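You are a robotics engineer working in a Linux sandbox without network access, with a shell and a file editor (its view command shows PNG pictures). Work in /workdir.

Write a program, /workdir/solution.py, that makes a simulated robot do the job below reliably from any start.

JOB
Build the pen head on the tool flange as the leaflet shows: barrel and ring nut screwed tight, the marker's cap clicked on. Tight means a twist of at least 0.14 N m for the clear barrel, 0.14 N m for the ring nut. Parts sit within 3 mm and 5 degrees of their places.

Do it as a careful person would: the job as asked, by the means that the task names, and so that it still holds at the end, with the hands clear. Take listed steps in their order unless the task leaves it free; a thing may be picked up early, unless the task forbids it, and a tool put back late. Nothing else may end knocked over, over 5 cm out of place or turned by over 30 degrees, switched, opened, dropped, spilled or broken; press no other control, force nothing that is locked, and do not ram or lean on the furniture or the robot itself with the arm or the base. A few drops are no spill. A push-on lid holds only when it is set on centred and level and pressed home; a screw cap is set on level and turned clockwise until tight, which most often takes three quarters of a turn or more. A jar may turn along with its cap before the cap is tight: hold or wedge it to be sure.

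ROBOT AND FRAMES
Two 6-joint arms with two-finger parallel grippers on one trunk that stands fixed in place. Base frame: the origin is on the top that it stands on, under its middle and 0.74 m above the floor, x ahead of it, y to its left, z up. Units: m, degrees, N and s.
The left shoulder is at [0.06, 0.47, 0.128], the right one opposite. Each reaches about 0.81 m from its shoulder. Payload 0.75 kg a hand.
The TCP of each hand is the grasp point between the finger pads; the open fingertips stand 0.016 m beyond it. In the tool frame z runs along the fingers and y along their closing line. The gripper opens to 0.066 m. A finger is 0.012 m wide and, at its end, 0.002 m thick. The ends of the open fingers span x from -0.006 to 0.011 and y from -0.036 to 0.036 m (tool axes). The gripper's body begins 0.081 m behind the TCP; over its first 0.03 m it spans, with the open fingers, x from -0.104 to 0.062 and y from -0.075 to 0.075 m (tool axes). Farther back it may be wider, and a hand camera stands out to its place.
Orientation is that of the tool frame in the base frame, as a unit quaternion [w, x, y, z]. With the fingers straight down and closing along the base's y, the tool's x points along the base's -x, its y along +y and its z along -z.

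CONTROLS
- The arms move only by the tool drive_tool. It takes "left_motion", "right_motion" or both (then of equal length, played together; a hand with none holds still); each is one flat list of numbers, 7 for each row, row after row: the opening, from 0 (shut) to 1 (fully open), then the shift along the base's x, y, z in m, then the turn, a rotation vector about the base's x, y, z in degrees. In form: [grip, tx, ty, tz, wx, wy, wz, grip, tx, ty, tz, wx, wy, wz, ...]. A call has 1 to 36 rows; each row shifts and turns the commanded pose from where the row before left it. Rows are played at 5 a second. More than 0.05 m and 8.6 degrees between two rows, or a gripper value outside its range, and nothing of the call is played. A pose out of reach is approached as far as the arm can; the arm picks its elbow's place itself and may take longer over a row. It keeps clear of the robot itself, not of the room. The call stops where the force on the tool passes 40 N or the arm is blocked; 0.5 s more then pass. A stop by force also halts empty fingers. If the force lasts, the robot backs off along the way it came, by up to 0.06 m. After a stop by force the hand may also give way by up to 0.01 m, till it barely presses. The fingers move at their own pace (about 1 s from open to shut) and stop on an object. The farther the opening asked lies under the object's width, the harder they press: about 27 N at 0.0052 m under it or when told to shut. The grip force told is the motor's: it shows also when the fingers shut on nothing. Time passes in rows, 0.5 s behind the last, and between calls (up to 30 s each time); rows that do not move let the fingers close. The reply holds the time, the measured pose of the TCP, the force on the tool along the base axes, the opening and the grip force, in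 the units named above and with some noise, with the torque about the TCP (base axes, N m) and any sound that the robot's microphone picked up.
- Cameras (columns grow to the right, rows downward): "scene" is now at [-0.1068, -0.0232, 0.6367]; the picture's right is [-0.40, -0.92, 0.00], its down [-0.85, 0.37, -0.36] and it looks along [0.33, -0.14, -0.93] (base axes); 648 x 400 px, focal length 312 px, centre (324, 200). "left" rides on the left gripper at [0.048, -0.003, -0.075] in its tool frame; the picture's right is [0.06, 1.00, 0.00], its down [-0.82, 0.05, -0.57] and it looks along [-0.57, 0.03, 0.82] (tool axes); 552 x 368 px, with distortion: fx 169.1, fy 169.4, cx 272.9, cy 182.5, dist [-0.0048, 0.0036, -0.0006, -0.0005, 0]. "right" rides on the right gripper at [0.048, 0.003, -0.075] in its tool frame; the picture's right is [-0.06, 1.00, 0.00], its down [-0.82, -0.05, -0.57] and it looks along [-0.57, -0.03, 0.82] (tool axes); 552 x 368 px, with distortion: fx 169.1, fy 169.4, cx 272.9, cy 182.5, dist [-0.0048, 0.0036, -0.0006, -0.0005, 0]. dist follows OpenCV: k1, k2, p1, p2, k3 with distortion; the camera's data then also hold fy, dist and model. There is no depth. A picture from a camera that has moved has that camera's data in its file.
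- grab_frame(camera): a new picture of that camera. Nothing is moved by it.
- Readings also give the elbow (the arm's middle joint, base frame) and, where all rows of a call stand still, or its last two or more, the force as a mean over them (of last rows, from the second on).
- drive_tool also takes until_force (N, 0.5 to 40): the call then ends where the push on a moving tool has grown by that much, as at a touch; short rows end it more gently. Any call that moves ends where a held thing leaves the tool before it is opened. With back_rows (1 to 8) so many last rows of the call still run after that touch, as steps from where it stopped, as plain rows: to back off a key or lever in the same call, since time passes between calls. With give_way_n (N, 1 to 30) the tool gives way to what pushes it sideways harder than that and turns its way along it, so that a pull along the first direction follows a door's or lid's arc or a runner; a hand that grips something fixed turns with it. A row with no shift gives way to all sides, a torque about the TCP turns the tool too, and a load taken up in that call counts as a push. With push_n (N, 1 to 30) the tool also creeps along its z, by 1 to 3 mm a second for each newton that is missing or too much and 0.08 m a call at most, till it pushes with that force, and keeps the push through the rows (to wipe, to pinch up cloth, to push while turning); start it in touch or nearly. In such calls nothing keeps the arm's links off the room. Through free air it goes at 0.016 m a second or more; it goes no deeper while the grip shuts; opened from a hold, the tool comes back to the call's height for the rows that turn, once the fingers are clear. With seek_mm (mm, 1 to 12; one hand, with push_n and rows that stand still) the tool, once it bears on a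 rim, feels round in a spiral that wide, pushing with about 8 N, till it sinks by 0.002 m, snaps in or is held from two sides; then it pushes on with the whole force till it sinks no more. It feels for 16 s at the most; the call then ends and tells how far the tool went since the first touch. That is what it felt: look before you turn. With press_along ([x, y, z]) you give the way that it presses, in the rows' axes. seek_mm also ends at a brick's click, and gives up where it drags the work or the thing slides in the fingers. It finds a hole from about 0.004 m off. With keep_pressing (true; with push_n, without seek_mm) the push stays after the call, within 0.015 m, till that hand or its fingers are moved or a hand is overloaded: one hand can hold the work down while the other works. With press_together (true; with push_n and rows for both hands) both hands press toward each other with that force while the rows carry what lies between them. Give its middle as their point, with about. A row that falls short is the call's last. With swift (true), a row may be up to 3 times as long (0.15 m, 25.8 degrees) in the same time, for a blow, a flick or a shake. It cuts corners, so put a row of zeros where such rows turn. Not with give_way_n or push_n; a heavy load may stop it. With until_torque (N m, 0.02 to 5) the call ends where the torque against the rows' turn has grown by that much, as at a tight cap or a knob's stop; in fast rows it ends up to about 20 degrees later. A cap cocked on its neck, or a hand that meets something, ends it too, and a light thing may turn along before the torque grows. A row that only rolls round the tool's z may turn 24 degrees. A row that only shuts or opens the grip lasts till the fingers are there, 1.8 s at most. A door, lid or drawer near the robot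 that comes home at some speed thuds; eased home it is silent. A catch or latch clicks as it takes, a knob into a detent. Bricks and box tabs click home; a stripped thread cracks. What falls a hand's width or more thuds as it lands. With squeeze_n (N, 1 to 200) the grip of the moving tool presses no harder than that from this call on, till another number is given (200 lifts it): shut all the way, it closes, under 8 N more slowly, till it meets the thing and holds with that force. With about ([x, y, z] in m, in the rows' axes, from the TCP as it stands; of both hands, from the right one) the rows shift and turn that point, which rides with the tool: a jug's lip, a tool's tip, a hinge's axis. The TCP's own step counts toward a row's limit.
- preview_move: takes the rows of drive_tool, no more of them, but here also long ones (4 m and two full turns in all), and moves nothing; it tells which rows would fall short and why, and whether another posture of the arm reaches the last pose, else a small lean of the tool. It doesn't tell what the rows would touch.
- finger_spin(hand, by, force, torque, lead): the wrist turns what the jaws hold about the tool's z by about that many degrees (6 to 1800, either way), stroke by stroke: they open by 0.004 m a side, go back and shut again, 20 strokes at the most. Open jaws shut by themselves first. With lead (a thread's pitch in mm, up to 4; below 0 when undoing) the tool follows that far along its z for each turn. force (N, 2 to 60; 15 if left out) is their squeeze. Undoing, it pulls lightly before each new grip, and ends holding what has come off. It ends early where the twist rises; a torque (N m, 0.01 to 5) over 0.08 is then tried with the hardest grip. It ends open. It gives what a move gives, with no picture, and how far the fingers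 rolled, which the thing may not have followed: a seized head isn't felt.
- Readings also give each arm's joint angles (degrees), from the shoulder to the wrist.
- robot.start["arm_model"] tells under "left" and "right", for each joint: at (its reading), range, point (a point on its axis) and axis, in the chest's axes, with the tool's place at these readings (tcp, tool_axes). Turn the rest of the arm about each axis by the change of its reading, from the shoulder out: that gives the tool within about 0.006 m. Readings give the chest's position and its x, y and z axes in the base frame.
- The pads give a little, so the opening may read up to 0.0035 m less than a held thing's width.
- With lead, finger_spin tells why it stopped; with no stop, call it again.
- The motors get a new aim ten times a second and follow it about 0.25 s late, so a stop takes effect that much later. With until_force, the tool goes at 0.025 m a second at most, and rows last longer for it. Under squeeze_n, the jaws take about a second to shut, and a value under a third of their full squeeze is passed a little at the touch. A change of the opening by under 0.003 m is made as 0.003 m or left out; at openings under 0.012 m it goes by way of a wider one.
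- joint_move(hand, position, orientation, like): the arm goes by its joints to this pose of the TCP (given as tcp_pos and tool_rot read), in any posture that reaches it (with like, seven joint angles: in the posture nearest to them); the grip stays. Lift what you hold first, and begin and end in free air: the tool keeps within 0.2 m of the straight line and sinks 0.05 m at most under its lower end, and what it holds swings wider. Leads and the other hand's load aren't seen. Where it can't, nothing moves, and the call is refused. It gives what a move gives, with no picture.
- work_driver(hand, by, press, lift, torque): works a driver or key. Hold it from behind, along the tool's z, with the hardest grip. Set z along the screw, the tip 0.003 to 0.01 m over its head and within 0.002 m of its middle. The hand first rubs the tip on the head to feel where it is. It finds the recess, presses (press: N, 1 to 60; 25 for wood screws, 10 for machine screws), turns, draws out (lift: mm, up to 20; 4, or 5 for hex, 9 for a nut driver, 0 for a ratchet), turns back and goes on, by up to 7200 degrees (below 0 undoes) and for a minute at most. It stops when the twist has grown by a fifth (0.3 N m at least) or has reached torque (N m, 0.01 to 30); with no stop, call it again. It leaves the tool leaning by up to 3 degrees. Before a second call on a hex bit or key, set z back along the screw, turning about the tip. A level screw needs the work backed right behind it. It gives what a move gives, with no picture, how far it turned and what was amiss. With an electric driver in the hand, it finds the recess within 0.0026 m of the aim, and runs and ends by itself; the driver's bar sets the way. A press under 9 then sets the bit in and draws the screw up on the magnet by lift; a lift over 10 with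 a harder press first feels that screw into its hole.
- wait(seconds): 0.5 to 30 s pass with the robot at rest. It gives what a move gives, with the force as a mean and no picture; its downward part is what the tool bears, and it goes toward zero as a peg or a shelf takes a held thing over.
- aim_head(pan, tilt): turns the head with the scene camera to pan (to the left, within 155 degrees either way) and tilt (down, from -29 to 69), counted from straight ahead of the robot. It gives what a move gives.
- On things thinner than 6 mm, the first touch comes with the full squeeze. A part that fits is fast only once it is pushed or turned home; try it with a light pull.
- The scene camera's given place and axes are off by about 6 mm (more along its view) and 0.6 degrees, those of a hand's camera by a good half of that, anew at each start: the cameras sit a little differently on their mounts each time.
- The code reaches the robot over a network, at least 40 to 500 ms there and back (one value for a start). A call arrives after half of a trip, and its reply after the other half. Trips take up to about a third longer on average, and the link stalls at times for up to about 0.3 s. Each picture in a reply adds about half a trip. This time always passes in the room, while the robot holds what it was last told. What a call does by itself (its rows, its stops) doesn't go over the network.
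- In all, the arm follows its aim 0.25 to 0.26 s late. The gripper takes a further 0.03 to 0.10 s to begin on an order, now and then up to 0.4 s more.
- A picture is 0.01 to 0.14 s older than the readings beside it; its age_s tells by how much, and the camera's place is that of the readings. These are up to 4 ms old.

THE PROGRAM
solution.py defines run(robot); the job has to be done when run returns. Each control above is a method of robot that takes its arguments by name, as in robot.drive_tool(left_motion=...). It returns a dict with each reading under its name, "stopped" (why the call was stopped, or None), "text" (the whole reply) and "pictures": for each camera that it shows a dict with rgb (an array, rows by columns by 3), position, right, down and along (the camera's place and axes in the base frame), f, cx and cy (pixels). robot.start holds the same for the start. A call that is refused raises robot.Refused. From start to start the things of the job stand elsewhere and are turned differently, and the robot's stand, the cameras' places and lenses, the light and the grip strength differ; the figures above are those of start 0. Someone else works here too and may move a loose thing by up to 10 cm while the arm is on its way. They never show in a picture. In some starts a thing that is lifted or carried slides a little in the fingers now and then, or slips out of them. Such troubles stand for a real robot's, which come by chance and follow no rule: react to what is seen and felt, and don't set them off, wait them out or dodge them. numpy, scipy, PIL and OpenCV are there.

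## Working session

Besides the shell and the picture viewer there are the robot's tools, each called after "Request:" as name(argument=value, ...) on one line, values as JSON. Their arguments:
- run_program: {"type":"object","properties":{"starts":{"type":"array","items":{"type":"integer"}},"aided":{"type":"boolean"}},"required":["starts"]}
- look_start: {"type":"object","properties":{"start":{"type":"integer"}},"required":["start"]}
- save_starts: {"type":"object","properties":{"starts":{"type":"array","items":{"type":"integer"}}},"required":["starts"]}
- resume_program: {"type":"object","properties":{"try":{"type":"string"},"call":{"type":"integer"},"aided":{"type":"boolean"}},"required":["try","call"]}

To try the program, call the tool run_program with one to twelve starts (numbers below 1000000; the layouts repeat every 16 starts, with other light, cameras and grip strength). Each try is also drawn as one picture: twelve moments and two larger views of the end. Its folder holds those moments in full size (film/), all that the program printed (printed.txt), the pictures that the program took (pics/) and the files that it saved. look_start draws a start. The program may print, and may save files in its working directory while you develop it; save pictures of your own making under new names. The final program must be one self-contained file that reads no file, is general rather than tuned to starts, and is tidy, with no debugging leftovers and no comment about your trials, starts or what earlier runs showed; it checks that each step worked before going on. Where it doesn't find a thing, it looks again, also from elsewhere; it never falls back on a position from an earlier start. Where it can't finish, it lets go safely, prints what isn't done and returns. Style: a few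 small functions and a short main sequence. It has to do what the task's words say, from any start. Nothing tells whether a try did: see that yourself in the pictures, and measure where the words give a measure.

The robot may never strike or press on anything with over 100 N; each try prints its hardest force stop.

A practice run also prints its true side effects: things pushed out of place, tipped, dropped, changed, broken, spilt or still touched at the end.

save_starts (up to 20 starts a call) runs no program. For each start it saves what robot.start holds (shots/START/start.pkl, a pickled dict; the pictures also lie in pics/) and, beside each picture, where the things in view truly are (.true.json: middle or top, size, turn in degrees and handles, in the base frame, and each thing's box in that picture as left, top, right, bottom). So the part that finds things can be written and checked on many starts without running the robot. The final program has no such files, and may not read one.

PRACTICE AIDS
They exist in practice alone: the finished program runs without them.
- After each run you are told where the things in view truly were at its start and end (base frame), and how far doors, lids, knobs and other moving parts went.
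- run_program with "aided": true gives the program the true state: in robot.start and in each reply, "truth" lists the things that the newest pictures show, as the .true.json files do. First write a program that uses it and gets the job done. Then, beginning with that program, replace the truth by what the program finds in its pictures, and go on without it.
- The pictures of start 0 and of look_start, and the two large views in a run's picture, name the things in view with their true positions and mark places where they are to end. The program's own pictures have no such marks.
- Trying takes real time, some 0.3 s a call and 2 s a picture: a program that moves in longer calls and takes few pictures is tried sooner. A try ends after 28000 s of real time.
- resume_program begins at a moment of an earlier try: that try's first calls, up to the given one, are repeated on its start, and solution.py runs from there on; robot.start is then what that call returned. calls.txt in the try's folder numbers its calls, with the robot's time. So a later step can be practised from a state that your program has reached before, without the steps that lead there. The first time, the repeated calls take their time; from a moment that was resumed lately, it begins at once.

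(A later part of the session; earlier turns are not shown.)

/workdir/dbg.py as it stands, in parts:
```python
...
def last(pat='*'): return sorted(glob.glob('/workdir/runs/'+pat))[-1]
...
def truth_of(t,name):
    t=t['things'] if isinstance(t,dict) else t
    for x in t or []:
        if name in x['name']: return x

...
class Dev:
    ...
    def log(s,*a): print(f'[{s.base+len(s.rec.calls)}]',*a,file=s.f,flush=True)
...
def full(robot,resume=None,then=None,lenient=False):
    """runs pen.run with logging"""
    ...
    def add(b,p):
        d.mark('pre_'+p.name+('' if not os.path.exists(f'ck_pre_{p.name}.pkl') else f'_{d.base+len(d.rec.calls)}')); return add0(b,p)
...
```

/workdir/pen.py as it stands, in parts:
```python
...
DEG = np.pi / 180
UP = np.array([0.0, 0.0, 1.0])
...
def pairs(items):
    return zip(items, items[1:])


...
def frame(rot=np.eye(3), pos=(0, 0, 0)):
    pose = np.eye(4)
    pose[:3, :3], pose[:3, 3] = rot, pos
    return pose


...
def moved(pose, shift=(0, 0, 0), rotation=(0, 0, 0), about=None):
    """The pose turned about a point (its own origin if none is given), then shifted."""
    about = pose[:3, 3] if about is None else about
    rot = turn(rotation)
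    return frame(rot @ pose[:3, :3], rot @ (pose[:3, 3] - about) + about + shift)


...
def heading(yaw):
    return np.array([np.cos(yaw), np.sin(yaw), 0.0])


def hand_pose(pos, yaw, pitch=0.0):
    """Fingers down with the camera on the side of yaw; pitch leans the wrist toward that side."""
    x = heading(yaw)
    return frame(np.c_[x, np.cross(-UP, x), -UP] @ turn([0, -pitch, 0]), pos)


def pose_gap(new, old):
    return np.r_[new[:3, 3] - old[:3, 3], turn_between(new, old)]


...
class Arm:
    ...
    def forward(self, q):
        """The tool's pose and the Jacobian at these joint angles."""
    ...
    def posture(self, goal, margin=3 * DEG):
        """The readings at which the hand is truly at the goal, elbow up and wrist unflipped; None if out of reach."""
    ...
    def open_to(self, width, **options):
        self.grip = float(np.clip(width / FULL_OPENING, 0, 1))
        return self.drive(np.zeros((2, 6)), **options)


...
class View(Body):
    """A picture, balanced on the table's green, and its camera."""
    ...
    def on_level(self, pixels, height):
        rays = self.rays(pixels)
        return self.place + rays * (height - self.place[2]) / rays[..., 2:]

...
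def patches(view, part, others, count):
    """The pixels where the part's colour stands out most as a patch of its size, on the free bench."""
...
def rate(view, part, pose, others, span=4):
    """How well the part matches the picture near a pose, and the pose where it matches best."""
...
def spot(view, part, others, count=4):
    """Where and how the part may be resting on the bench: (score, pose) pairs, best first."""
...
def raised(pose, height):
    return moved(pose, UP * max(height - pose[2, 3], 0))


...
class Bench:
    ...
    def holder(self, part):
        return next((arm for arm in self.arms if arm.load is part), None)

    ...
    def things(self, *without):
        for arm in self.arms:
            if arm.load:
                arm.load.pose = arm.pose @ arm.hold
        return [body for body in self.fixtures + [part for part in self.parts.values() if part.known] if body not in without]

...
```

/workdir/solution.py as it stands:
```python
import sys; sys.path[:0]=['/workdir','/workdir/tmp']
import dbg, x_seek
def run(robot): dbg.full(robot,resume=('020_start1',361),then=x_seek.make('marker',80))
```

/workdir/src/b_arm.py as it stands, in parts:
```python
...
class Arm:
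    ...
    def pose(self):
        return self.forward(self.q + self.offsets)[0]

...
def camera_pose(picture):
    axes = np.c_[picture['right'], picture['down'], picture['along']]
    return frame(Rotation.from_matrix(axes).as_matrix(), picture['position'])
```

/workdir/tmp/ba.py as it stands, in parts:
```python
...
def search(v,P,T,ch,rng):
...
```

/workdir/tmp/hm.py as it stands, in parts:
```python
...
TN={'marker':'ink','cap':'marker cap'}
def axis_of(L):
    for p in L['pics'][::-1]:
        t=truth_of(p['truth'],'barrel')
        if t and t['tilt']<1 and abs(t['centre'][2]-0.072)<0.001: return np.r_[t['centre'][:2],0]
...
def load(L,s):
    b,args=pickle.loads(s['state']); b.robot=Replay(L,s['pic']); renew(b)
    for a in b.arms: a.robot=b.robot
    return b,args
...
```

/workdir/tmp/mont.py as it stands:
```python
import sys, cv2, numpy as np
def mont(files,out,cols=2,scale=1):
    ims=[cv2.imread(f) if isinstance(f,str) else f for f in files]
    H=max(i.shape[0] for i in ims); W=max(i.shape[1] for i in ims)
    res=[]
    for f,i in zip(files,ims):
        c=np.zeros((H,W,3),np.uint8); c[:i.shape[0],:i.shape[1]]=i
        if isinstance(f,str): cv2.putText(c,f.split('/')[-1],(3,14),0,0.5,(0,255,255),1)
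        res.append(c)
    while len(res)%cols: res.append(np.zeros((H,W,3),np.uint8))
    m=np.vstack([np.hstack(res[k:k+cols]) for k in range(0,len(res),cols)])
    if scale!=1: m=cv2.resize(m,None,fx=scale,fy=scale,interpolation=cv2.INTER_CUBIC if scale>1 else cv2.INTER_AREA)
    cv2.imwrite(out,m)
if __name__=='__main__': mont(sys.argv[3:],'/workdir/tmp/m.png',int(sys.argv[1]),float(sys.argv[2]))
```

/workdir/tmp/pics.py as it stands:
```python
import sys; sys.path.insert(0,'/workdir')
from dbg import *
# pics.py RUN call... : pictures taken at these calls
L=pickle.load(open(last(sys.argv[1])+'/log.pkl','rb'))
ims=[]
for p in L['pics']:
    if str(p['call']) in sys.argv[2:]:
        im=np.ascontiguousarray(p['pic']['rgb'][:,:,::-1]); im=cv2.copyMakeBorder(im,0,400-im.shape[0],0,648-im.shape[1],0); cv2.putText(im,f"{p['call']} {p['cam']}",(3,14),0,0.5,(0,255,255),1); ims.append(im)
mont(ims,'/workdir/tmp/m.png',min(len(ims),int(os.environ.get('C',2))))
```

Request:
resume_program(try="020_start1", call=361, aided=true)

```text
start 1: the program ran to its end; ended at 746 s after 70 calls; force stops 0; side effects: ph marker is still touched; picture: runs/021_start1/film.png
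truly, at the start (base frame, m): long spring middle [0.079, -0.071, 0.012], turned -80.0 degrees; brass plunger middle [0.139, 0.134, 0.012], turned 120.0 degrees; purple ink marker middle [0.147, -0.15, 0.068], turned -90.0 degrees; guide bush middle [0.005, -0.121, 0.008], turned 152.0 degrees; clear barrel middle [0.18, -0.063, 0.017], turned 93.0 degrees; ring nut middle [0.181, -0.323, 0.01], turned 21.0 degrees; purple marker cap middle [0.148, -0.21, 0.057], turned -90.0 degrees
truly, at the end (base frame, m): long spring middle [0.117, 0.02, 0.044], turned -150.0 degrees; brass plunger middle [0.117, 0.019, 0.068], turned 164.0 degrees; purple ink marker middle [0.115, 0.019, 0.126], turned -132.0 degrees; guide bush middle [0.005, -0.121, 0.008], turned 152.0 degrees; clear barrel middle [0.117, 0.02, 0.072], turned -106.0 degrees; ring nut middle [0.181, -0.323, 0.01], turned 21.0 degrees; purple marker cap middle [0.148, -0.21, 0.057], turned -90.0 degrees; leaflet middle [0.345, 0.057, 0.133], turned -91.0 degrees
```

```bash
cd /workdir; grep -E "SEEK|CRASH|Error|truth" runs/021_start1/out.txt | sed -E 's/truth.*(marker\[[^]]*\]t[0-9]+).*/\1/' | cut -c1-420; grep truth runs/021_start1/out.txt | cut -c1-200 | head -3; python - <<'E'
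s=open('/workdir/solution.py').read().replace("('020_start1',361)","('020_start3',70)").replace("'marker',80","'spring',52")
open('/workdir/solution.py','w').write(s)
E
```

```text
[371] SEEK (2.5, 0) dt 15.8 moved [ -2.4  -6.3 -21.2] foot [ 0.8 -2.1 60.4] [-0.2, -1.3, 0.8] stopped in row 3 (right hand): it sank and bears again, or is held from two sides; the commanded pose is now the measured one ['the right tool went since the first touch: [-0.0015, -0.0067, -0.0188]', 'stopped in row 3 (right hand): it sank and bears again, or is held from two sides; the commanded pose is now the measured on
[372] marker[0.118, 0.016, 0.126]t3
[384] SEEK (0, 2.5) dt 17.6 moved [ 3.1  2.6 -4.6] foot [ 4.5  5.2 77.6] [1.6, 0.1, 11.0] None ['the right tool went since the first touch: [0.0031, 0.0012, -0.0036]']
[385] marker[0.122, 0.026, 0.142]t8
[394] SEEK (-2.5, 0) dt 18.6 moved [ -1.3  -6.3 -22.4] foot [-3.1 -5.2 61.5] [1.4, 6.3, 6.3] None ['the right tool went since the first touch: [-0.0014, -0.0059, -0.0016]']
[395] marker[0.115, 0.016, 0.126]t3
[409] SEEK (0, -2.5) dt 18.6 moved [  0.6  -5.6 -20.9] foot [-0.9 -4.9 61.6] [-2.4, 0.8, 6.4] None ['the right tool went since the first touch: [0.0014, -0.0046, -0.0015]']
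[410] marker[0.119, 0.016, 0.126]t4
[420] SEEK (3, 3) dt 12.7 moved [  1.4  -4.  -20.1] foot [ 4.  2. 62.] [-0.4, -0.9, 0.8] stopped in row 3 (right hand): it sank and bears again, or is held from two sides; the commanded pose is now the measured one ['the right tool went since the first touch: [0.002, -0.0042, -0.0186]', 'stopped in row 3 (right hand): it sank and bears again, or is held from two sides; the commanded pose is now the measured one']
[421] marker[0.12, 0.019, 0.126]t3
[430] SEEK (-3, -3) dt 9.4 moved [ -1.1  -0.3 -21.9] foot [-4.  -1.9 61. ] [0.1, 0.4, 0.7] stopped in row 3 (right hand): it sank and bears again, or is held from two sides; the commanded pose is now the measured one ['the right tool went since the first touch: [-0.0003, -0.0035, -0.0179]', 'stopped in row 3 (right hand): it sank and bears again, or is held from two sides; the commanded pose is now the measured one']
[431] marker[0.115, 0.019, 0.126]t2
[372] truth spring[0.117, 0.02, 0.044]t1y-151.0 plunger[0.117, 0.019, 0.068]t1y165.0 marker[0.118, 0.016, 0.126]t3y-136.0 bush[0.005, -0.121, 0.008]t0y152.0 barrel[0.117, 0.02, 0.072]t0y-106.0 nut[0.1
[385] truth spring[0.117, 0.02, 0.044]t2y-150.0 plunger[0.116, 0.021, 0.068]t2y165.0 marker[0.122, 0.026, 0.142]t8y-132.0 bush[0.005, -0.121, 0.008]t0y152.0 barrel[0.117, 0.02, 0.072]t0y-106.0 nut[0.1
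[395] truth spring[0.117, 0.019, 0.044]t0y-151.0 plunger[0.117, 0.019, 0.068]t1y164.0 marker[0.115, 0.016, 0.126]t3y-133.0 bush[0.005, -0.121, 0.008]t0y152.0 barrel[0.117, 0.02, 0.072]t0y-106.0 nut[0.
```

Request:
resume_program(try="020_start3", call=70, aided=true)

```text
start 3: the program ran to its end; ended at 235 s after 74 calls; force stops 0; side effects: ph spring is still touched; picture: runs/022_start3/film.png
truly, at the start (base frame, m): long spring middle [0.165, 0.144, 0.012], turned -50.0 degrees; brass plunger middle [0.074, 0.177, 0.012], turned -16.0 degrees; purple ink marker middle [0.147, -0.2, 0.068], turned -90.0 degrees; guide bush middle [0.16, -0.13, 0.008], turned -134.0 degrees; clear barrel middle [0.057, -0.162, 0.017], turned -147.0 degrees; ring nut middle [-0.033, -0.19, 0.01], turned 11.0 degrees; purple marker cap middle [0.148, -0.26, 0.057], turned -90.0 degrees; leaflet middle [0.338, -0.03, 0.133], turned -90.0 degrees
truly, at the end (base frame, m): long spring middle [0.117, -0.031, 0.044], turned 3.0 degrees; brass plunger middle [0.074, 0.177, 0.012], turned -16.0 degrees; guide bush middle [0.16, -0.13, 0.008], turned -134.0 degrees; clear barrel middle [0.057, -0.162, 0.017], turned -147.0 degrees; ring nut middle [-0.033, -0.19, 0.01], turned 11.0 degrees; purple marker cap middle [0.148, -0.26, 0.057], turned -90.0 degrees; leaflet middle [0.338, -0.03, 0.133], turned -90.0 degrees
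```

```bash
cd /workdir; grep -E "SEEK|CRASH|Error|truth|fit" runs/022_start3/out.txt | sed -E 's/truth.*(spring\[[^]]*\]t[0-9]+).*/\1/' | cut -c1-420
```

```text
[73]   fit1 spring s0.35 [ 0.  -0.2 56.1] ax[0.1 0.1] T[-0.3 -1.  59. ] t0 flange s0.89
[73]   fit2 spring s0.46 [-1.7  0.  56.2] ax[ 6.5 -1.6] T[-1.7 -0.7 59.1] t0 flange s0.89
[76] SEEK (2.5, 0) dt 12.1 moved [ -2.7   0.8 -26.4] foot [-0.   0.2 28.4] [0.0, 0.4, 0.2] stopped in row 3 (left hand): it sank and bears again, or is held from two sides; the commanded pose is now the measured one ['the left tool went since the first touch: [-0.0025, 0.0007, -0.0174]', 'stopped in row 3 (left hand): it sank and bears again, or is held from two sides; the commanded pose is now the measured one']
[77] spring[0.117, -0.03, 0.044]t0
[84]   fit3 spring s0.57 [ 0.5  2.8 60.4] ax[-0.1 -0. ] T[-0.3  1.  61. ] t2 flange s0.88
[84]   fit4 spring s0.57 [ 0.5  2.7 60.6] ax[-1.3  0.9] T[-0.   0.8 61. ] t2 flange s0.87
[88] SEEK (0, 2.5) dt 18.8 moved [  0.1  -1.3 -24.9] foot [ 0.2  1.  31.6] [-1.2, -3.2, 7.3] None ['the left tool went since the first touch: [0.0002, -0.001, -0.0003]']
[89] spring[0.117, -0.031, 0.044]t1
[95]   fit5 spring s0.51 [-1.2  1.3 55.8] ax[-0.1 -0.1] T[-1.3 -2.  58. ] t1 flange s0.87
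[95]   fit6 spring s0.53 [-1.9  2.6 56.2] ax[ 3.4 -8.3] T[-2.  -0.3 58.1] t1 flange s0.87
[102] SEEK (-2.5, 0) dt 14.6 moved [ 8.6 -4.9 -7.5] foot [ 6.3 -4.7 45.2] [1.5, 7.7, 6.3] None ['the left tool went since the first touch: [0.0089, -0.0047, -0.0002]']
[103] spring[0.123, -0.038, 0.06]t1
[109]   fit7 spring s0.49 [-0.  -4.5 61.7] ax[-0.1  0.1] T[-0.3 -6.  62. ] t2 flange s0.88
[109]   fit8 spring s0.47 [ 0.2 -4.5 61.5] ax[-2.  -0.1] T[ 0.1 -6.  62. ] t2 flange s0.87
[116] SEEK (0, -2.5) dt 10.4 moved [ -0.5   4.3 -23.3] foot [ 0.4  0.5 31.5] [0.3, 0.4, 0.2] stopped in row 3 (left hand): it sank and bears again, or is held from two sides; the commanded pose is now the measured one ['the left tool went since the first touch: [-0.0001, 0.0046, -0.0158]', 'stopped in row 3 (left hand): it sank and bears again, or is held from two sides; the commanded pose is now the measured one']
[117] spring[0.117, -0.031, 0.044]t1
[123]   fit9 spring s0.57 [ 3.9  3.7 57.3] ax[ 0.  -0.2] T[ 3.7  2.  58. ] t2 flange s0.88
[123]   fit10 spring s0.53 [ 4.   3.4 57.2] ax[-2.1  0.2] T[ 4.1  2.  58. ] t2 flange s0.88
[130] SEEK (3, 3) dt 9.5 moved [ -4.   -2.  -20.9] foot [-0.3  2.  31.6] [0.6, -0.7, 0.3] stopped in row 3 (left hand): it sank and bears again, or is held from two sides; the commanded pose is now the measured one ['the left tool went since the first touch: [-0.0044, 0.0031, -0.016]', 'stopped in row 3 (left hand): it sank and bears again, or is held from two sides; the commanded pose is now the measured one']
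[131] spring[0.117, -0.03, 0.044]t1
[139]   fit11 spring s0.52 [-2.  -0.7 57.9] ax[ 0. -0.] T[-2.3 -4.  59. ] t2 flange s0.87
[139]   fit12 spring s0.43 [-2.4  0.7 56.7] ax[ 3.7 -7.4] T[-3.1 -2.4 59.1] t2 flange s0.87
[143] SEEK (-3, -3) dt 15.6 moved [  3.6   6.4 -23.4] foot [ 0.5  2.8 30.7] [-0.6, -0.3, 0.1] stopped in row 3 (left hand): it sank and bears again, or is held from two sides; the commanded pose is now the measured one ['the left tool went since the first touch: [0.0042, 0.0065, -0.0157]', 'stopped in row 3 (left hand): it sank and bears again, or is held from two sides; the commanded pose is now the measured one']
[144] spring[0.117, -0.031, 0.044]t2
```

```bash
cd /workdir; python - <<'E'
import sys; sys.path.insert(0,'/workdir')
from dbg import *
T=[]
for r,ks in (('022_start3',(1,5,11)),('020_start1',(3,5,13)),('020_start5',(5,9,13))):
    for k in ks:
        im=cv2.imread(f'runs/{r}/ov/{k:03d}.png'); T+=[im[:,:300],im[:,300:]]
mont(T,'tmp/m.png',6)
E
```

```text
(no output)
```

View /workdir/tmp/m.png

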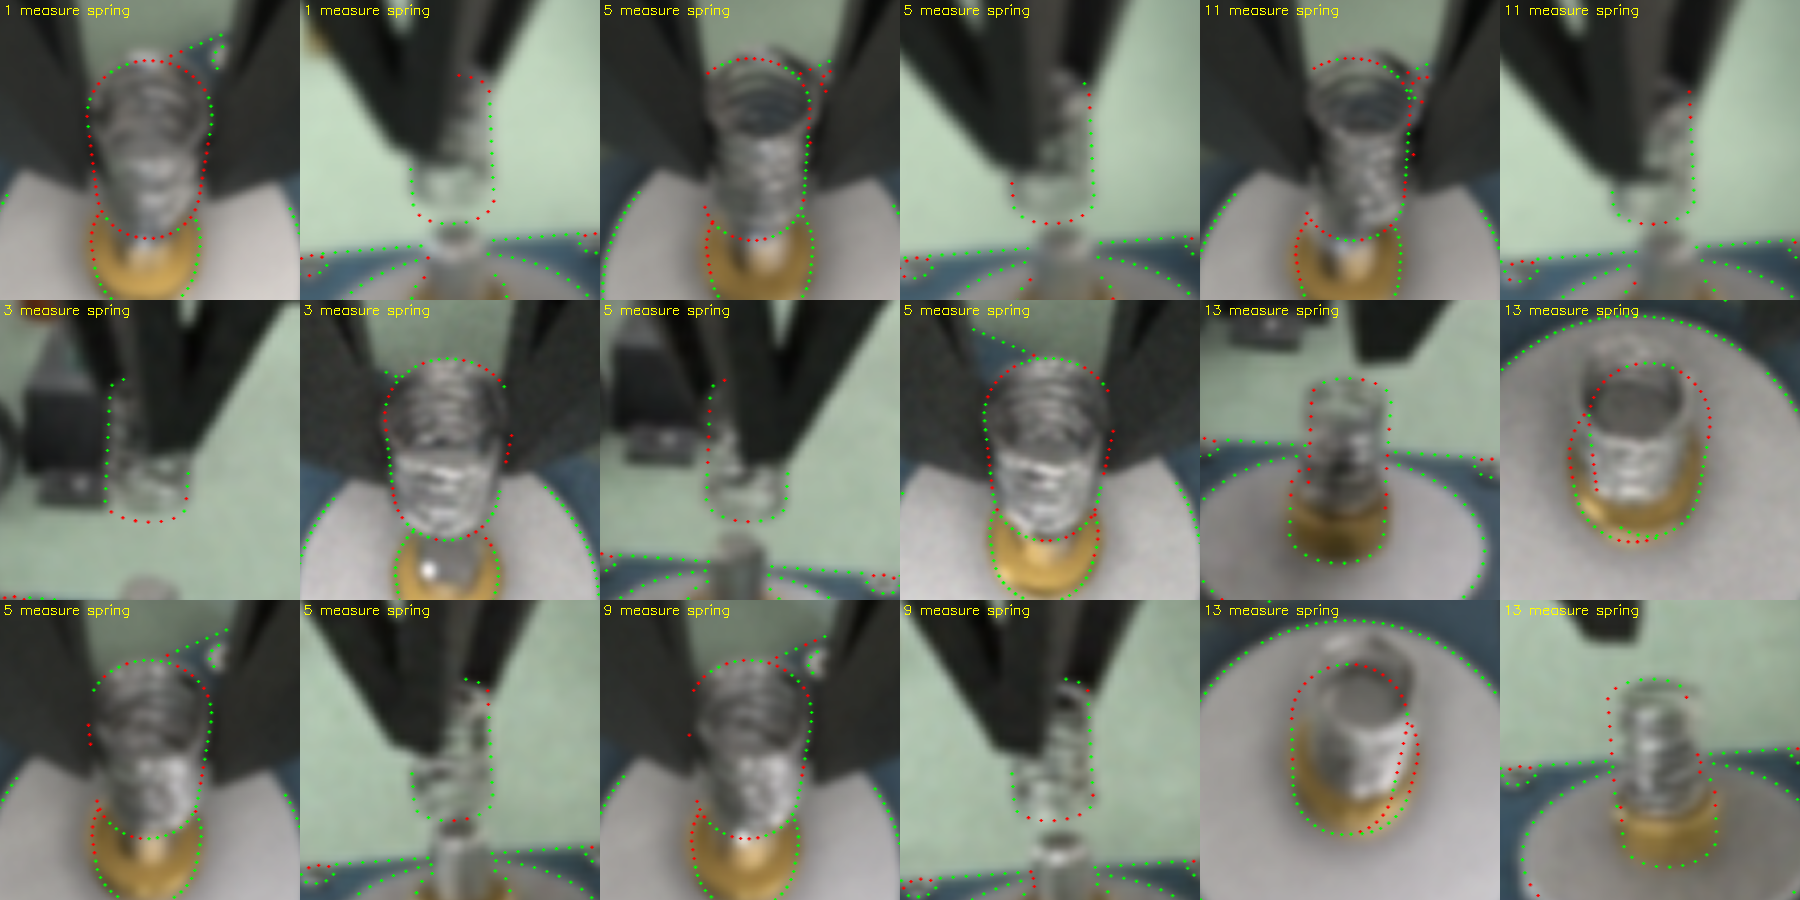

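```bash
cd /workdir; cat > tmp/hp.py <<'E'
import sys; sys.path[:0]=['/workdir','/workdir/tmp']
from hm import *
# true pose of the held part in the hand, minus the believed one, at each measure
for run in sorted(glob.glob('/workdir/runs/'+sys.argv[1])):
    L=pickle.load(open(run+'/log.pkl','rb')); o=axis_of(L); seen=set(); line=''
    if o is None: continue
    for s in L['snaps']:
        if s['fn']!='measure': continue
        b,args=load(L,s); part=args[0]; arm=b.holder(part)
        if not arm or part.name in seen: continue
        seen.add(part.name); b.things()
        t=truth_of(L['pics'][s['pic']]['truth'],TN.get(part.name,part.name)) or truth_of(L['pics'][s['pic']+1]['truth'],TN.get(part.name,part.name))
        true=np.array(t['centre'])-o+b.flange.place
        e=arm.pose[:3,:3].T@(true-part.at(part.length/2))*1000
        line+=f' {part.name[:2]}{arm.name[0]}({e[0]:4.1f},{e[1]:4.1f},{e[2]:4.1f})t{t["tilt"]}'
    print(run[-2:],line)
E
python tmp/hp.py '020_*'; grep -h "slipped" -B6 runs/020_start4/out.txt | cut -c1-150 | head -12
```

```text
t0  spl(-1.0,-0.3,-0.7)t1 pll(-1.5, 0.5,-0.5)t1 bal(-0.9, 0.3,-2.7)t2 mar(-0.5,-0.9, 3.2)t0 bur(-0.4,-0.7,-1.4)t0 nur(-0.2,-0.6,-1.2)t0 car(-1.5,-1.8,-1.6)t0
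t1  spr(-1.8, 0.5, 0.3)t0 pll(-0.6,-0.1,-1.3)t0 bal( 0.4,-0.3,-2.6)t1 mar(-0.1,-0.2, 0.2)t1
10  spl(-0.4, 0.1, 0.7)t1 plr(-0.5, 0.3, 0.1)t1 bar( 1.2, 0.6,-2.9)t1 mar( 0.9,-0.5,-0.1)t0 bul(-0.4, 1.4,-0.6)t1 nur( 1.8,-0.3, 0.2)t1 car(-0.9,-1.2,-1.3)t1
t3  spl(-2.1,-0.8, 0.4)t0 pll(-2.1,-0.7,-0.7)t1 bal( 1.3,-0.2,-4.7)t2 mar(-0.4, 1.5,-0.5)t1 bur(-1.0, 0.7,-2.1)t0 nur(-1.6, 0.8,-2.3)t1 car(-1.7, 0.7,-1.6)t1
t4  spr(-0.3, 0.1,-1.4)t0 plr(-0.5, 0.9,-0.8)t3 bar( 1.1, 0.4,-1.3)t1 mar(-0.3, 0.2, 3.0)t0 bur( 1.0, 0.8,-1.1)t1 nur( 1.0, 0.1,-1.3)t0 car( 0.0,-0.1,-1.5)t1
t5  spl(-0.5,-0.6,-0.2)t1 pll(-0.3, 0.0,-0.6)t2 bal( 1.7, 0.7,-2.5)t2 mar( 0.8, 0.6, 0.1)t1 bur( 0.3, 0.1,-0.1)t0 nur( 1.4, 0.2,-1.8)t1 car(-0.1,-0.3,-0.5)t0
t6  spl(-2.7,-0.4, 0.7)t1 pll(-1.3, 0.4,-0.7)t0 bar( 1.5, 1.1,-2.8)t0 mar(-0.6, 0.2,-0.3)t3 bur( 0.5, 0.1,-1.7)t0 nur( 2.2, 0.3,-1.6)t1 car(-0.5, 0.5,-1.6)t0
t7  spr(-1.6, 0.5,-1.3)t1 plr(-0.7,-0.6,-1.3)t1 bar(-0.2,-0.3,-3.0)t2 mar(-0.4,-1.0,-0.5)t0 bul( 0.9,-0.4,-1.6)t1 nur(-0.7,-1.0,-1.7)t0 car(-1.7,-2.2,-1.7)t0
t8  spr(-0.7, 1.2,-1.6)t0 pll(-1.1,-0.3,-1.5)t1 bar( 0.7, 1.0,-2.5)t1 mar(-1.9,-0.0, 0.6)t2 bur(-0.5, 0.7,-1.6)t4 nul( 0.4,-1.4,-1.5)t0 car(-1.6, 0.1,-0.1)t1
t9  spl(-1.7, 0.5,-0.1)t0 pll(-0.0, 0.2,-1.5)t0 bal( 2.9,-1.7,-3.1)t2 mar(-0.5, 0.9, 0.4)t0 bul( 0.7,-1.4,-1.4)t0
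[119]     settle True n0 gap[-0.5  0.2 -2.3] 0.7
[123]     glide True n4 gap[ 0.  -1.1  0.7] f[1.1, 0.1, 1.8]
[126]     settle True n3 gap[-0.4  0.5 -0.5] 0.6
[127]     close_on left w0.0195 F32.4
[131]     glide True n4 gap[-0.7  0.2 -0.3] f[1.2, 0.7, -3.3] foot 42.9
[131] set_in  left
[132]   TROUBLE in set_in : the plunger slipped out of the fingers
[132] PRINT plunger: the plunger slipped out of the fingers
```

```bash
cd /workdir; cat > tmp/t_f1.py <<'E'
import sys; sys.path[:0]=['/workdir','/workdir/tmp']
from hm import *
L=pickle.load(open(last('020_start1')+'/log.pkl','rb'))
b,_=pickle.load(open(last('020_start1')+'/ck_pre_bush_601.pkl','rb'))
p=next(p for p in L['pics'] if p['call']==602)
v=View(p['pic'],camera_pose(p['pic'])@b.head_mount); part=b.parts['bush']; others=b.things(part)
print(part.ruled_out, truth_of(p['truth'],'bush'))
px=patches(v,part,others,8); print(px, v.on_level(px,0.014))
for sc,pose in spot(v,part,others,6): print(round(sc,2),pose[:3,3]*1000,pose[:3,2])
print(rate(v,part,frame(pos=(-0.064,-0.156,0)),others))
E
python tmp/t_f1.py; grep -h "find nut" runs/020_start9/out.txt | head -1;  cat tmp/t16.py; python - <<'E'
import json,glob
for k in range(16):
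    T=json.load(open(glob.glob(f'/workdir/shots/{k}/pics/*scene.true.json')[0])); T=T['things'] if isinstance(T,dict) else T
    print(k,' '.join(f"{t['name'].split()[-1][:3]}({t['centre'][0]*1000:.0f},{t['centre'][1]*1000:.0f})" for t in T if 'marker' not in t['name']))
E
```

```text
[array([ 0.01, -0.12,  0.  ])] {'name': 'guide bush', 'centre': [-0.06, -0.163, 0.008], 'size': [0.029, 0.029, 0.016], 'yaw': 155.0, 'tilt': 0, 'foot_top_z': [0.0, 0.016]}
[[502.59 332.74]
 [288.42 344.1 ]
 [349.14 340.88]
 [443.9  335.85]
 [409.23 210.69]
 [474.74 334.22]
 [242.58 346.53]
 [304.57 207.58]] [[-0.1  -0.39  0.01]
 [-0.1   0.07  0.01]
 [-0.1  -0.06  0.01]
 [-0.1  -0.26  0.01]
 [ 0.19 -0.24  0.01]
 [-0.1  -0.33  0.01]
 [-0.1   0.16  0.01]
 [ 0.21  0.03  0.01]]
0.66 [ 176.8  -227.7    14.47] [ 0.5  -0.87  0.  ]
0.31 [-87.83 -51.17  14.49] [-0.94 -0.34  0.  ]
0.23 [ -87.98 -389.7    14.5 ] [-1.  0.  0.]
0.21 [-90.83  57.16  14.49] [-0.94  0.34  0.  ]
0.18 [ -87.98 -255.8    14.5 ] [-1.  0.  0.]
0.17 [ -86.98 -329.74   14.5 ] [-1.  0.  0.]
(np.float64(-0.039752620458602894), array([[ 1.  ,  0.  ,  0.  , -0.07],
       [ 0.  ,  1.  ,  0.  , -0.15],
       [ 0.  ,  0.  ,  1.  ,  0.  ],
       [ 0.  ,  0.  ,  0.  ,  1.  ]]))
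[34]     find nut [  -8.3 -332.2    0.1] ax[0. 0.] T[ -10.  -328.    -0.1] t0
from pfit import *
import json,time
for s in map(int,sys.argv[1:]):
    t0=time.time()
    st=pickle.load(open(f'../shots/{s}/start.pkl','rb')); p=st['pictures']['scene']; v=View(p,camera_pose(p))
    T=json.load(open(f'../shots/{s}/pics/000_scene.true.json')); tr=Body(TRUNK,frame())
    fl=find_fixture(v,FLANGE,(0.14,0,0),(100,160,0),[tr]); sd=find_fixture(v,STAND,(0.14,-0.2,0),(100,120,0),[tr,fl]); lf=find_fixture(v,LEAFLET,(0.25,0,0),(90,150,0),[tr,fl,sd])
    c=np.array(truth_of(T,'ink')['centre']); off=fl.place-[0.12,c[1]+0.17,0]; t=truth_of(T,'leaflet')
    out=f"{s} fl{fl.support:.2f} sd{sd.support:.2f}{((sd.place-off-c)[:2]*1000).round()} lf{lf.support:.2f}"+(f"{((lf.place-off-t['centre'])[:2]*1000).round()}" if t else '')
    parts={p.name:p for p in make_parts()}; known=[tr,fl,sd,lf]
    for n in('nut','barrel','plunger','bush','spring'):
        P=parts[n]; F=spot(v,P,known); t=truth_of(T,n)
        if not F: out+=f' {n} NONE'; continue
        P.pose=F[0][1]; known.append(P); e=np.linalg.norm((P.at(P.length/2)-off-t['centre'])[:2])*1000
        out+=f" |{n[:3]} {F[0][0]:.2f}/{F[1][0] if F[1:] else 0:.2f} e{e:.0f}{'!!!' if e>15 else ''} z{P.axis[2]:.0f}"
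    print(out,f'{time.time()-t0:.0f}s')
0 spr(98,143) plu(-4,174) bus(30,-221) bar(185,-80) nut(13,-129)
1 spr(79,-71) plu(139,134) bus(5,-121) bar(180,-63) nut(181,-323)
2 spr(76,318) plu(147,220) bus(68,-232) bar(73,184) nut(-7,-216) lea(310,-43)
3 spr(165,144) plu(74,177) bus(160,-130) bar(57,-162) nut(-33,-190) lea(338,-30)
4 spr(86,-136) plu(139,176) bus(62,-274) bar(46,136) nut(64,-189) lea(293,11)
5 spr(192,109) plu(39,226) bus(198,-8) bar(168,-94) nut(35,-188) lea(336,-40)
6 spr(54,278) plu(-56,161) bus(13,-188) bar(105,93) nut(-14,-103) lea(312,-102)
7 spr(190,-111) plu(-45,-203) bus(164,51) bar(36,162) nut(3,-125) lea(323,-16)
8 spr(77,-105) plu(-33,165) bus(189,-186) bar(190,8) nut(185,135) lea(344,49)
9 spr(135,184) plu(88,107) bus(158,81) bar(88,-150) nut(108,-358) lea(348,-10)
10 spr(33,201) plu(81,-203) bus(205,42) bar(105,96) nut(205,-326) lea(345,-27)
11 spr(23,102) plu(48,261) bus(-28,-84) bar(111,109) nut(53,-167)
12 spr(103,120) plu(-37,196) bus(66,-181) bar(74,207) nut(22,-96) lea(339,-45)
13 spr(11,160) plu(14,115) bus(264,-279) bar(95,-117) nut(155,76) lea(322,-3)
14 spr(105,-66) plu(2,330) bus(-23,-243) bar(95,154) nut(278,-219)
15 spr(196,-140) plu(42,92) bus(103,-133) bar(156,187) nut(-2,-105) lea(348,-51)
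```

```bash
cd /workdir; cat > solution.py <<'E'
import sys; sys.path[:0]=['/workdir','/workdir/tmp']
import dbg, pen, time
from pen import *
def then(d,b):
    arm=b.arms[1]; first=True
    for pos in ((0.108,-0.358),(0.0,-0.33),(0.06,-0.30),(0.18,-0.40),(0.0,-0.08),(-0.06,-0.09),(0.07,-0.06)):
        d.log('POS',pos)
        for pitch in (0,15,30,-15,-30):
            line=''
            for yaw in range(0,360,30):
                g=hand_pose(np.r_[pos,0.026],yaw*DEG,pitch*DEG); up=moved(g,UP*0.06)
                qs=[arm.q,arm.posture(up),arm.posture(g)]
                if any(q is None for q in qs): line+='  . '; continue
                poses=[arm.forward(arm.q)[0]]+[p for a,c in pairs(qs) for p in [arm.forward((a+c)/2)[0],arm.forward(c)[0]]]
                rows=[[1.0,*s[:3],*np.degrees(s[3:])] for s in [pose_gap(c,a) for a,c in pairs(poses)]]
                r=b.robot.preview_move(right_motion=np.ravel(rows).tolist())
                short='short' in r['text']
                if first or (short and yaw==0 and pitch==0): d.log({k:v for k,v in r.items() if k!='truth'}); first=False
                room=b.room(arm,[g],b.fixtures,0.054)*1000
                line+=f"{'X' if short else 'o'}{room:3.0f}"
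            d.log(f'{pitch:4d}',line)
def run(robot): dbg.full(robot,resume=('020_start9','pre_spring'),then=then)
E
grep MARK runs/020_start9/out.txt | head -2
```

```text
[33] MARK pre_spring
[84] MARK pre_plunger
```

Request:
resume_program(try="020_start9", call=33, aided=true)

```text
start 9: the program ran to its end; ended at 104 s after 394 calls; force stops 0; side effects: none; picture: runs/023_start9/film.png
truly, at the start (base frame, m): long spring middle [0.135, 0.184, 0.012], turned -130.0 degrees; brass plunger middle [0.088, 0.107, 0.012], turned 111.0 degrees; purple ink marker middle [0.147, -0.2, 0.068], turned -90.0 degrees; guide bush middle [0.158, 0.081, 0.008], turned 36.0 degrees; clear barrel middle [0.088, -0.15, 0.017], turned -65.0 degrees; ring nut middle [0.108, -0.358, 0.01], turned 6.0 degrees; purple marker cap middle [0.148, -0.26, 0.057], turned -90.0 degrees; leaflet middle [0.348, -0.01, 0.133], turned -89.0 degrees
truly, at the end (base frame, m): long spring middle [0.135, 0.184, 0.012], turned -130.0 degrees; brass plunger middle [0.088, 0.107, 0.012], turned 111.0 degrees; purple ink marker middle [0.147, -0.2, 0.068], turned -90.0 degrees; guide bush middle [0.158, 0.081, 0.008], turned 36.0 degrees; clear barrel middle [0.088, -0.15, 0.017], turned -65.0 degrees; ring nut middle [0.108, -0.358, 0.01], turned 6.0 degrees; purple marker cap middle [0.148, -0.26, 0.057], turned -90.0 degrees; leaflet middle [0.348, -0.01, 0.133], turned -89.0 degrees
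```

```bash
cd /workdir; awk '/text/{n++; if(n>2) next} {print}' runs/023_start9/out.txt | cut -c1-900 | sed 's/^\[[0-9]*\]//'
```

```text
 POS (0.108, -0.358)
 {'stopped': None, 'text': "right hand would fall short: row 2, 3, 4 (row 2: the arm would meet the robot's body; short by 0.017 m and 11.0 degrees; no clear posture reaches the last pose from here)", 'right hand would fall short': "row 2, 3, 4 (row 2: the arm would meet the robot's body; short by 0.017 m and 11.0 degrees; no clear posture reaches the last pose from here)", 'pictures': {}}
    0 X-32X-29X-40X-40X-22X-30X-34X-11X-17X-13X-24X-31
   15 X-17X-19  . X-19X -6X-28X-40X-31X-38X-30X-43X-31
   30 X-10X -4  .   . X -7X-19X-40X-52  . X-51X-54X-30
  -15 X-40X-30X-70X-54X-41X-30X-19X -6X  2X  0X -9X-29
  -30 X-39X-51  . X-54X-54X-30X -9X -7X  5X -2X -7X-21
 POS (0.0, -0.33)
 {'stopped': None, 'text': "right hand would fall short: row 2, 3, 4 (row 2: the arm would meet the robot's body; short by 0.021 m and 11.0 degrees; no clear posture reaches the last pose from here)", 'right hand would fall short': "row 2, 3, 4 (row 2: the arm would meet the robot's body; short by 0.021 m and 11.0 degrees; no clear posture reaches the last pose from here)", 'pictures': {}}
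    0 X -4X -0X  5X-28  . X -8X -4X -1X  4X 15o 13X 15
   15 X-11X  2X 19o -7  . o  1X 11X -1X-14X -5X -8X -4
   30 X-12X  8X 22o 24  . o 24X 14X -2X-26X-32X-28X-25
  -15 X 10X -2X-13X-41X-53X-12X-10X  2X 15o 27o 32X 19
  -30 X 14X -2X-25X-42X-70X-23X-13X  5X 17o 28o 33o 19
 POS (0.06, -0.3)
    0 X 16X 19o -5  . o -5X 19X 16X 17o 28o 28o 24X 17
   15 X 16o 28o 15  . o 15X 30X 16X  3X  9X  8X  9X  3
   30 X  6o  6o 10  . o 34o 35X 21X -3X-10X-16X-10X -3
  -15 X 17X  3X-16  . X-16X  3X 17o 26o 22o 25o 29X 26
  -30 X 21X -3X-18  . X-18X -3X 11o  5o  5o 25o 32o 30
 POS (0.18, -0.4)
    0 X-29  . X-30X-11X-13X-13X  8X -1X  8X-13X-14X-12
   15 X-15  . X-16X  4X-14X-27X-18X-22X-18X-27X-14X  4
   30 X  8  . X  8X  6X -9X-31X-39  . X-39X-32X -9X  6
  -15 X-33  . X-34X-27X-14X  2X 12o 18X 13X  2X-14X-27
  -30 X-39  . X-39X-32X-10X  2X 11o 26X 12X  2X -9X-31
 POS (0.0, -0.08)
    0 X-25X-28o -9o-12o -9X-19X-25X-27o -7X-27X-27X-12
   15 X-17X-27X-22X-27X-32X-27X-25X-13o -1X-27X-25X-10
   30 X-11X-29X-27X-33X-60X-34X-25X -2o  4o  4o  3X -2
  -15 X-25X-14o  2o  2o  2X-10X-19X-28X-21X-27X-32X-25
  -30 X-25X -7X  4o 13o  4X -7X-12X-29X-29X-28X-60X-34
 POS (-0.06, -0.09)
    0 o-15o  3o -3o -0o -0o-12o-15o -5X-27X-27X -1o-11
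   15 o-15X-11X-22X-29  . o-13o  7o -2X-18X-19o -7o -6
   30 X-21X-18X-28X-57  . X -6o 20o 15o  7o 14o  7o -2
  -15 o  5o 17o 16o 18o  7o -7o-15o-12X-28X-29X-22X-12
  -30 o 20o 33o 37o 29o 16o -3X-20X-25X-31X-57X-21X -8
 POS (0.07, -0.06)
    0 o  1X -6X -8  . o -9o -9o  2X -7X -7o -4X-11X-26
   15 o  3X  1X -7  . X-26X-27X-10X-16X -9o -5o -5o -5
   30 o  3X  0X-11  . X-28X-33X-22X-15X -5o -6o -6o -3
  -15 X -9X-14X -8  . o -4o -2o  7X -2X -8X-17X-17X-27
  -30 X-20X-16X -3  . o -3o  1o  9X  1X-13X-24X-30X-33
 END real 51s cpu 3s
```

```bash
cd /workdir; cat > solution.py <<'E'
import sys; sys.path[:0]=['/workdir','/workdir/tmp']
import dbg, pen, time, re
from pen import *
def then(d,b):
    arm=b.arms[1]
    for pos in ((0.108,-0.358),):
        for yaw,pitches in ((247,(0,-10,-20,-30,-40,-50,-60)),(232,(-10,-20,-30,-45)),(262,(-10,-20,-30,-45)),(217,(-20,-30,-45)),(277,(-20,-30,-45)),(67,(10,20,30,40,50,60)),(37,(30,45)),(97,(30,45))):
            for pitch in pitches:
                g=hand_pose(np.r_[pos,0.026],yaw*DEG,pitch*DEG); up=g@frame(pos=-0.06*UP)
                qs=[arm.q,arm.posture(raised(up,0.25)),arm.posture(up),arm.posture(g)]
                if any(q is None for q in qs): d.log(yaw,pitch,'none',[q is None for q in qs]); continue
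                poses=[arm.forward(arm.q)[0]]+[p for a,c in pairs(qs) for p in [arm.forward((a+c)/2)[0],arm.forward(c)[0]]]
                rows=[[0.8,*s[:3],*np.degrees(s[3:])] for s in [pose_gap(c,a) for a,c in pairs(poses)]]
                r=b.robot.preview_move(right_motion=np.ravel(rows).tolist())
                d.log(yaw,pitch,np.degrees(qs[-1]).round(),round(b.room(arm,[g],b.fixtures,0.054)*1000),r['text'].replace("the arm would meet the robot's","").replace('right hand would fall short',''))
def run(robot): dbg.full(robot,resume=('020_start9','pre_spring'),then=then)
E
python - <<'E'
import sys; sys.path.insert(0,'/workdir')
from dbg import *
st=pickle.load(open('/workdir/shots/9/start.pkl','rb')); print({k:v for k,v in st['arm_model']['right'].items()})
E
python tmp/pics.py 020_start9 453 456
```

```text
{'at': [19.45, -21.35, 0.0, 103.93, -0.03, 98.36, 19.41], 'range': [[-175.0, 175.0], [-104.0, 70.0], [0.0, 0.0], [2.0, 178.0], [-175.0, 175.0], [-105.0, 126.0], [-175.0, 175.0]], 'point': [[0.06, -0.47, -0.048], [0.06, -0.47, 0.0], [0.06, -0.47, 0.0], [0.0093, -0.4879, 0.3011], [0.1963, -0.4218, 0.3269], [0.2898, -0.3888, 0.3399], [0.2882, -0.3895, 0.2351]], 'axis': [[0.0, 0.0, 1.0], [-0.333, 0.9429, 0.0], [0.0, 0.0, 0.0], [-0.333, 0.9429, 0.0], [0.935, 0.3302, 0.1291], [-0.333, 0.9429, -0.0005], [-0.0153, -0.006, -0.9999]], 'slides': [False, False, False, False, False, False, False], 'tcp': [0.2868, -0.39, 0.1401], 'tool_axes': [[-0.9999, 0.0002, 0.0145], [0.0001, 1.0, -0.006], [-0.0145, -0.006, -0.9999]]}
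```

Request:
resume_program(try="020_start9", call=33, aided=true)

```text
start 9: the program ran to its end; ended at 60 s after 16 calls; force stops 0; side effects: none; picture: runs/024_start9/film.png
truly, at the start (base frame, m): long spring middle [0.135, 0.184, 0.012], turned -130.0 degrees; brass plunger middle [0.088, 0.107, 0.012], turned 111.0 degrees; purple ink marker middle [0.147, -0.2, 0.068], turned -90.0 degrees; guide bush middle [0.158, 0.081, 0.008], turned 36.0 degrees; clear barrel middle [0.088, -0.15, 0.017], turned -65.0 degrees; ring nut middle [0.108, -0.358, 0.01], turned 6.0 degrees; purple marker cap middle [0.148, -0.26, 0.057], turned -90.0 degrees; leaflet middle [0.348, -0.01, 0.133], turned -89.0 degrees
truly, at the end (base frame, m): long spring middle [0.135, 0.184, 0.012], turned -130.0 degrees; brass plunger middle [0.088, 0.107, 0.012], turned 111.0 degrees; purple ink marker middle [0.147, -0.2, 0.068], turned -90.0 degrees; guide bush middle [0.158, 0.081, 0.008], turned 36.0 degrees; clear barrel middle [0.088, -0.15, 0.017], turned -65.0 degrees; ring nut middle [0.108, -0.358, 0.01], turned 6.0 degrees; purple marker cap middle [0.148, -0.26, 0.057], turned -90.0 degrees; leaflet middle [0.348, -0.01, 0.133], turned -89.0 degrees
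```

```bash
cd /workdir; cut -c1-220 runs/024_start9/out.txt | sed 's/^\[[0-9]*\]//'
```

```text
 247 0 [ 67. -33. 161.  -1.  54.   2.] -16 : row 4, 5, 6 (row 4:  body; short by 0.013 m and 0.0 degrees; no clear posture reaches the last pose from here)
 247 -10 [ 67. -23. 156.  -1.  59.   2.] -4 : row 5, 6 (row 5:  body; short by 0.016 m and 0.0 degrees; no clear posture reaches the last pose from here)
 247 -20 [ 67. -14. 151.  -1.  65.   2.] 9 : row 6 (row 6:  body; short by 0.026 m and 0.0 degrees; no clear posture reaches the last pose from here)
 247 -30 [ 67.  -5. 146.  -1.  71.   2.] 5 : row 6 (row 6:  body; short by 0.022 m and 0.0 degrees; no clear posture reaches the last pose from here)
 247 -40 none [False, True, False, False]
 247 -50 none [False, True, False, False]
 247 -60 none [False, True, False, False]
 232 -10 [ 64. -24. 156.   2.  59.  12.] -4 : row 4, 5, 6 (row 4:  body; short by 0.012 m and 0.0 degrees; no clear posture reaches the last pose from here)
 232 -20 [ 62. -14. 151.   3.  65.   9.] 3 : row 5, 6 (row 5:  body; short by 0.031 m and 0.0 degrees; no clear posture reaches the last pose from here)
 232 -30 [ 61.  -6. 146.   4.  71.   7.] 1 : row 5, 6 (row 5:  body; short by 0.012 m and 0.0 degrees; no clear posture reaches the last pose from here)
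 232 -45 none [False, True, False, False]
 262 -10 [ 71. -24. 156.  -3.  59.  -8.] -5 : row 5, 6 (row 5:  body; short by 0.012 m and 0.0 degrees; no clear posture reaches the last pose from here)
 262 -20 [ 73. -14. 151.  -4.  65.  -5.] 3 : row 6 (row 6:  body; short by 0.022 m and 0.0 degrees; no clear posture reaches the last pose from here)
 262 -30 [ 74.  -6. 146.  -5.  71.  -4.] 1 : row 6 (row 6:  body; short by 0.018 m and 0.0 degrees; no clear posture reaches the last pose from here)
 262 -45 none [False, True, False, False]
 217 -20 [ 57. -15. 152.   7.  64.  17.] -5 : row 4, 5, 6 (row 4:  body; short by 0.012 m and 0.0 degrees; no clear posture reaches the last pose from here)
 217 -30 [ 54.  -7. 147.   8.  70.  13.] -7 : row 4, 5, 6 (row 4:  body; short by 0.008 m and 0.0 degrees; no clear posture reaches the last pose from here)
 217 -45 none [False, True, False, False]
 277 -20 [ 78. -15. 152.  -8.  64. -13.] -3 : row 5, 6 (row 5:  body; short by 0.022 m and 0.0 degrees; no clear posture reaches the last pose from here)
 277 -30 [ 81.  -7. 147.  -9.  70.  -9.] -5 : row 5, 6 (row 5:  body; short by 0.005 m and 0.0 degrees; no clear posture reaches the last pose from here)
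 277 -45 none [False, True, False, False]
 67 10 none [False, True, True, True]
 67 20 none [False, True, True, True]
 67 30 none [False, True, True, True]
 67 40 none [False, True, True, True]
 67 50 none [False, True, True, True]
 67 60 none [False, True, True, True]
 37 30 [  54.   -7.  147.    8.   70. -167.] -1 : row 5, 6 (row 5:  body; short by 0.025 m and 0.0 degrees; no clear posture reaches the last pose from here)
 37 45 none [False, True, False, False]
 97 30 [ 81.  -7. 148.  -9.  70. 171.] 0 : row 6 (row 6:  body; short by 0.024 m and 0.0 degrees; no clear posture reaches the last pose from here)
 97 45 none [False, True, True, True]
 END real 2s cpu 1s
```

View /workdir/tmp/m.png

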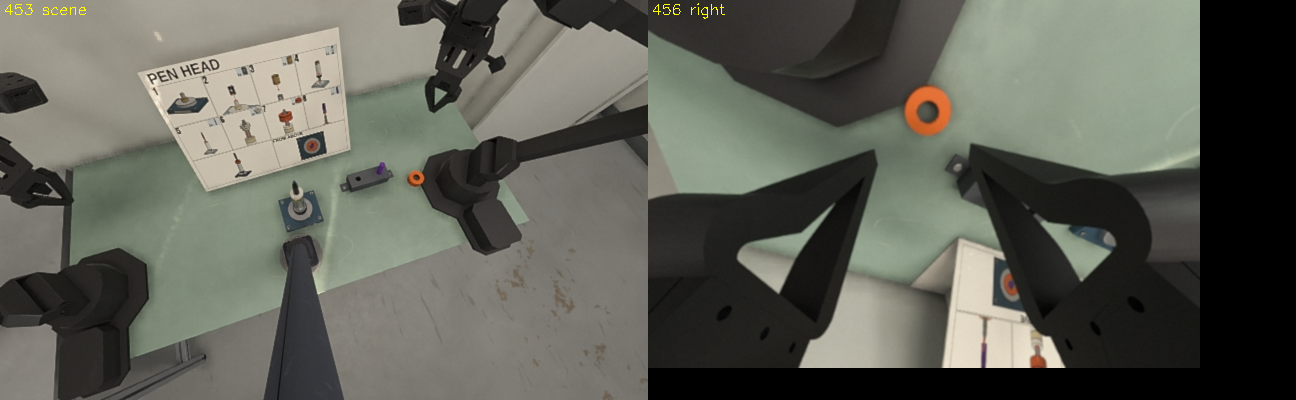

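```bash
cd /workdir; cat > solution.py <<'E'
import sys; sys.path[:0]=['/workdir','/workdir/tmp']
import dbg, pen, time, re
from pen import *
def then(d,b):
    arm=b.arms[1]; pos=np.r_[0.108,-0.358,0]
    def pv(g,grip):
        up=g@frame(pos=-0.05*UP); yaw=np.arctan2(g[1,0],g[0,0])
        qs=[arm.q,arm.posture(hand_pose(np.r_[up[:2,3],0.2],yaw)),arm.posture(up),arm.posture(g)]
        if any(q is None for q in qs): return 'none'
        poses=[arm.forward(arm.q)[0]]+[p for a,c in pairs(qs) for p in [arm.forward((a+c)/2)[0],arm.forward(c)[0]]]
        rows=[[grip,*s[:3],*np.degrees(s[3:])] for s in [pose_gap(c,a) for a,c in pairs(poses)]]
        t=b.robot.preview_move(right_motion=np.ravel(rows).tolist())['text']
        m=re.search(r'row (\d+): (.*?); short by ([\d.]+) m',t)
        return f'r{m[1]}:{float(m[3])*1000:.0f}{"" if "body" in m[2] else m[2]}' if m else 'ok'
    d.log('offsets',np.degrees(arm.offsets), (arm.pose[:3,3]-arm.forward(arm.q)[0][:3,3])*1000)
    for grip in (0.8,0.0):
      arm.open_to(grip*0.066)
      for yaw in (227,247,267,287):
        line=''
        for pitch in (-20,-30,-40,-50,-60,-70):
            g=hand_pose(pos+UP*0.012,yaw*DEG,pitch*DEG)@frame(pos=(-0.002,0,-0.014))
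            line+=f' {pitch}:{pv(g,grip)}({b.room(arm,[g],b.fixtures[1:],0.054)*1000:.0f})'
        d.log(grip,yaw,line)
    for grip in (0.8,0.0):
      arm.open_to(grip*0.066)
      for bearing in (20,45,67,90,112,135):
        line=''
        for r in (0.12,0.13,0.14,0.15,0.16):
            g=hand_pose(np.r_[0.06,-0.47,0.012]+heading(bearing*DEG)*r,(bearing+180)*DEG,-35*DEG)@frame(pos=(-0.002,0,-0.014))
            line+=f' {r}:{pv(g,grip)}'
        d.log(grip,'bearing',bearing,line)
def run(robot): dbg.full(robot,resume=('020_start9','pre_spring'),then=then)
E
```

```text
(no output)
```

Request:
resume_program(try="020_start9", call=33, aided=true)

```text
start 9: the program ran to its end; ended at 77 s after 112 calls; force stops 0; side effects: none; picture: runs/025_start9/film.png
truly, at the start (base frame, m): long spring middle [0.135, 0.184, 0.012], turned -130.0 degrees; brass plunger middle [0.088, 0.107, 0.012], turned 111.0 degrees; purple ink marker middle [0.147, -0.2, 0.068], turned -90.0 degrees; guide bush middle [0.158, 0.081, 0.008], turned 36.0 degrees; clear barrel middle [0.088, -0.15, 0.017], turned -65.0 degrees; ring nut middle [0.108, -0.358, 0.01], turned 6.0 degrees; purple marker cap middle [0.148, -0.26, 0.057], turned -90.0 degrees; leaflet middle [0.348, -0.01, 0.133], turned -89.0 degrees
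truly, at the end (base frame, m): long spring middle [0.135, 0.184, 0.012], turned -130.0 degrees; brass plunger middle [0.088, 0.107, 0.012], turned 111.0 degrees; purple ink marker middle [0.147, -0.2, 0.068], turned -90.0 degrees; guide bush middle [0.158, 0.081, 0.008], turned 36.0 degrees; clear barrel middle [0.088, -0.15, 0.017], turned -65.0 degrees; ring nut middle [0.108, -0.358, 0.01], turned 6.0 degrees; purple marker cap middle [0.148, -0.26, 0.057], turned -90.0 degrees; leaflet middle [0.348, -0.01, 0.133], turned -89.0 degrees
```

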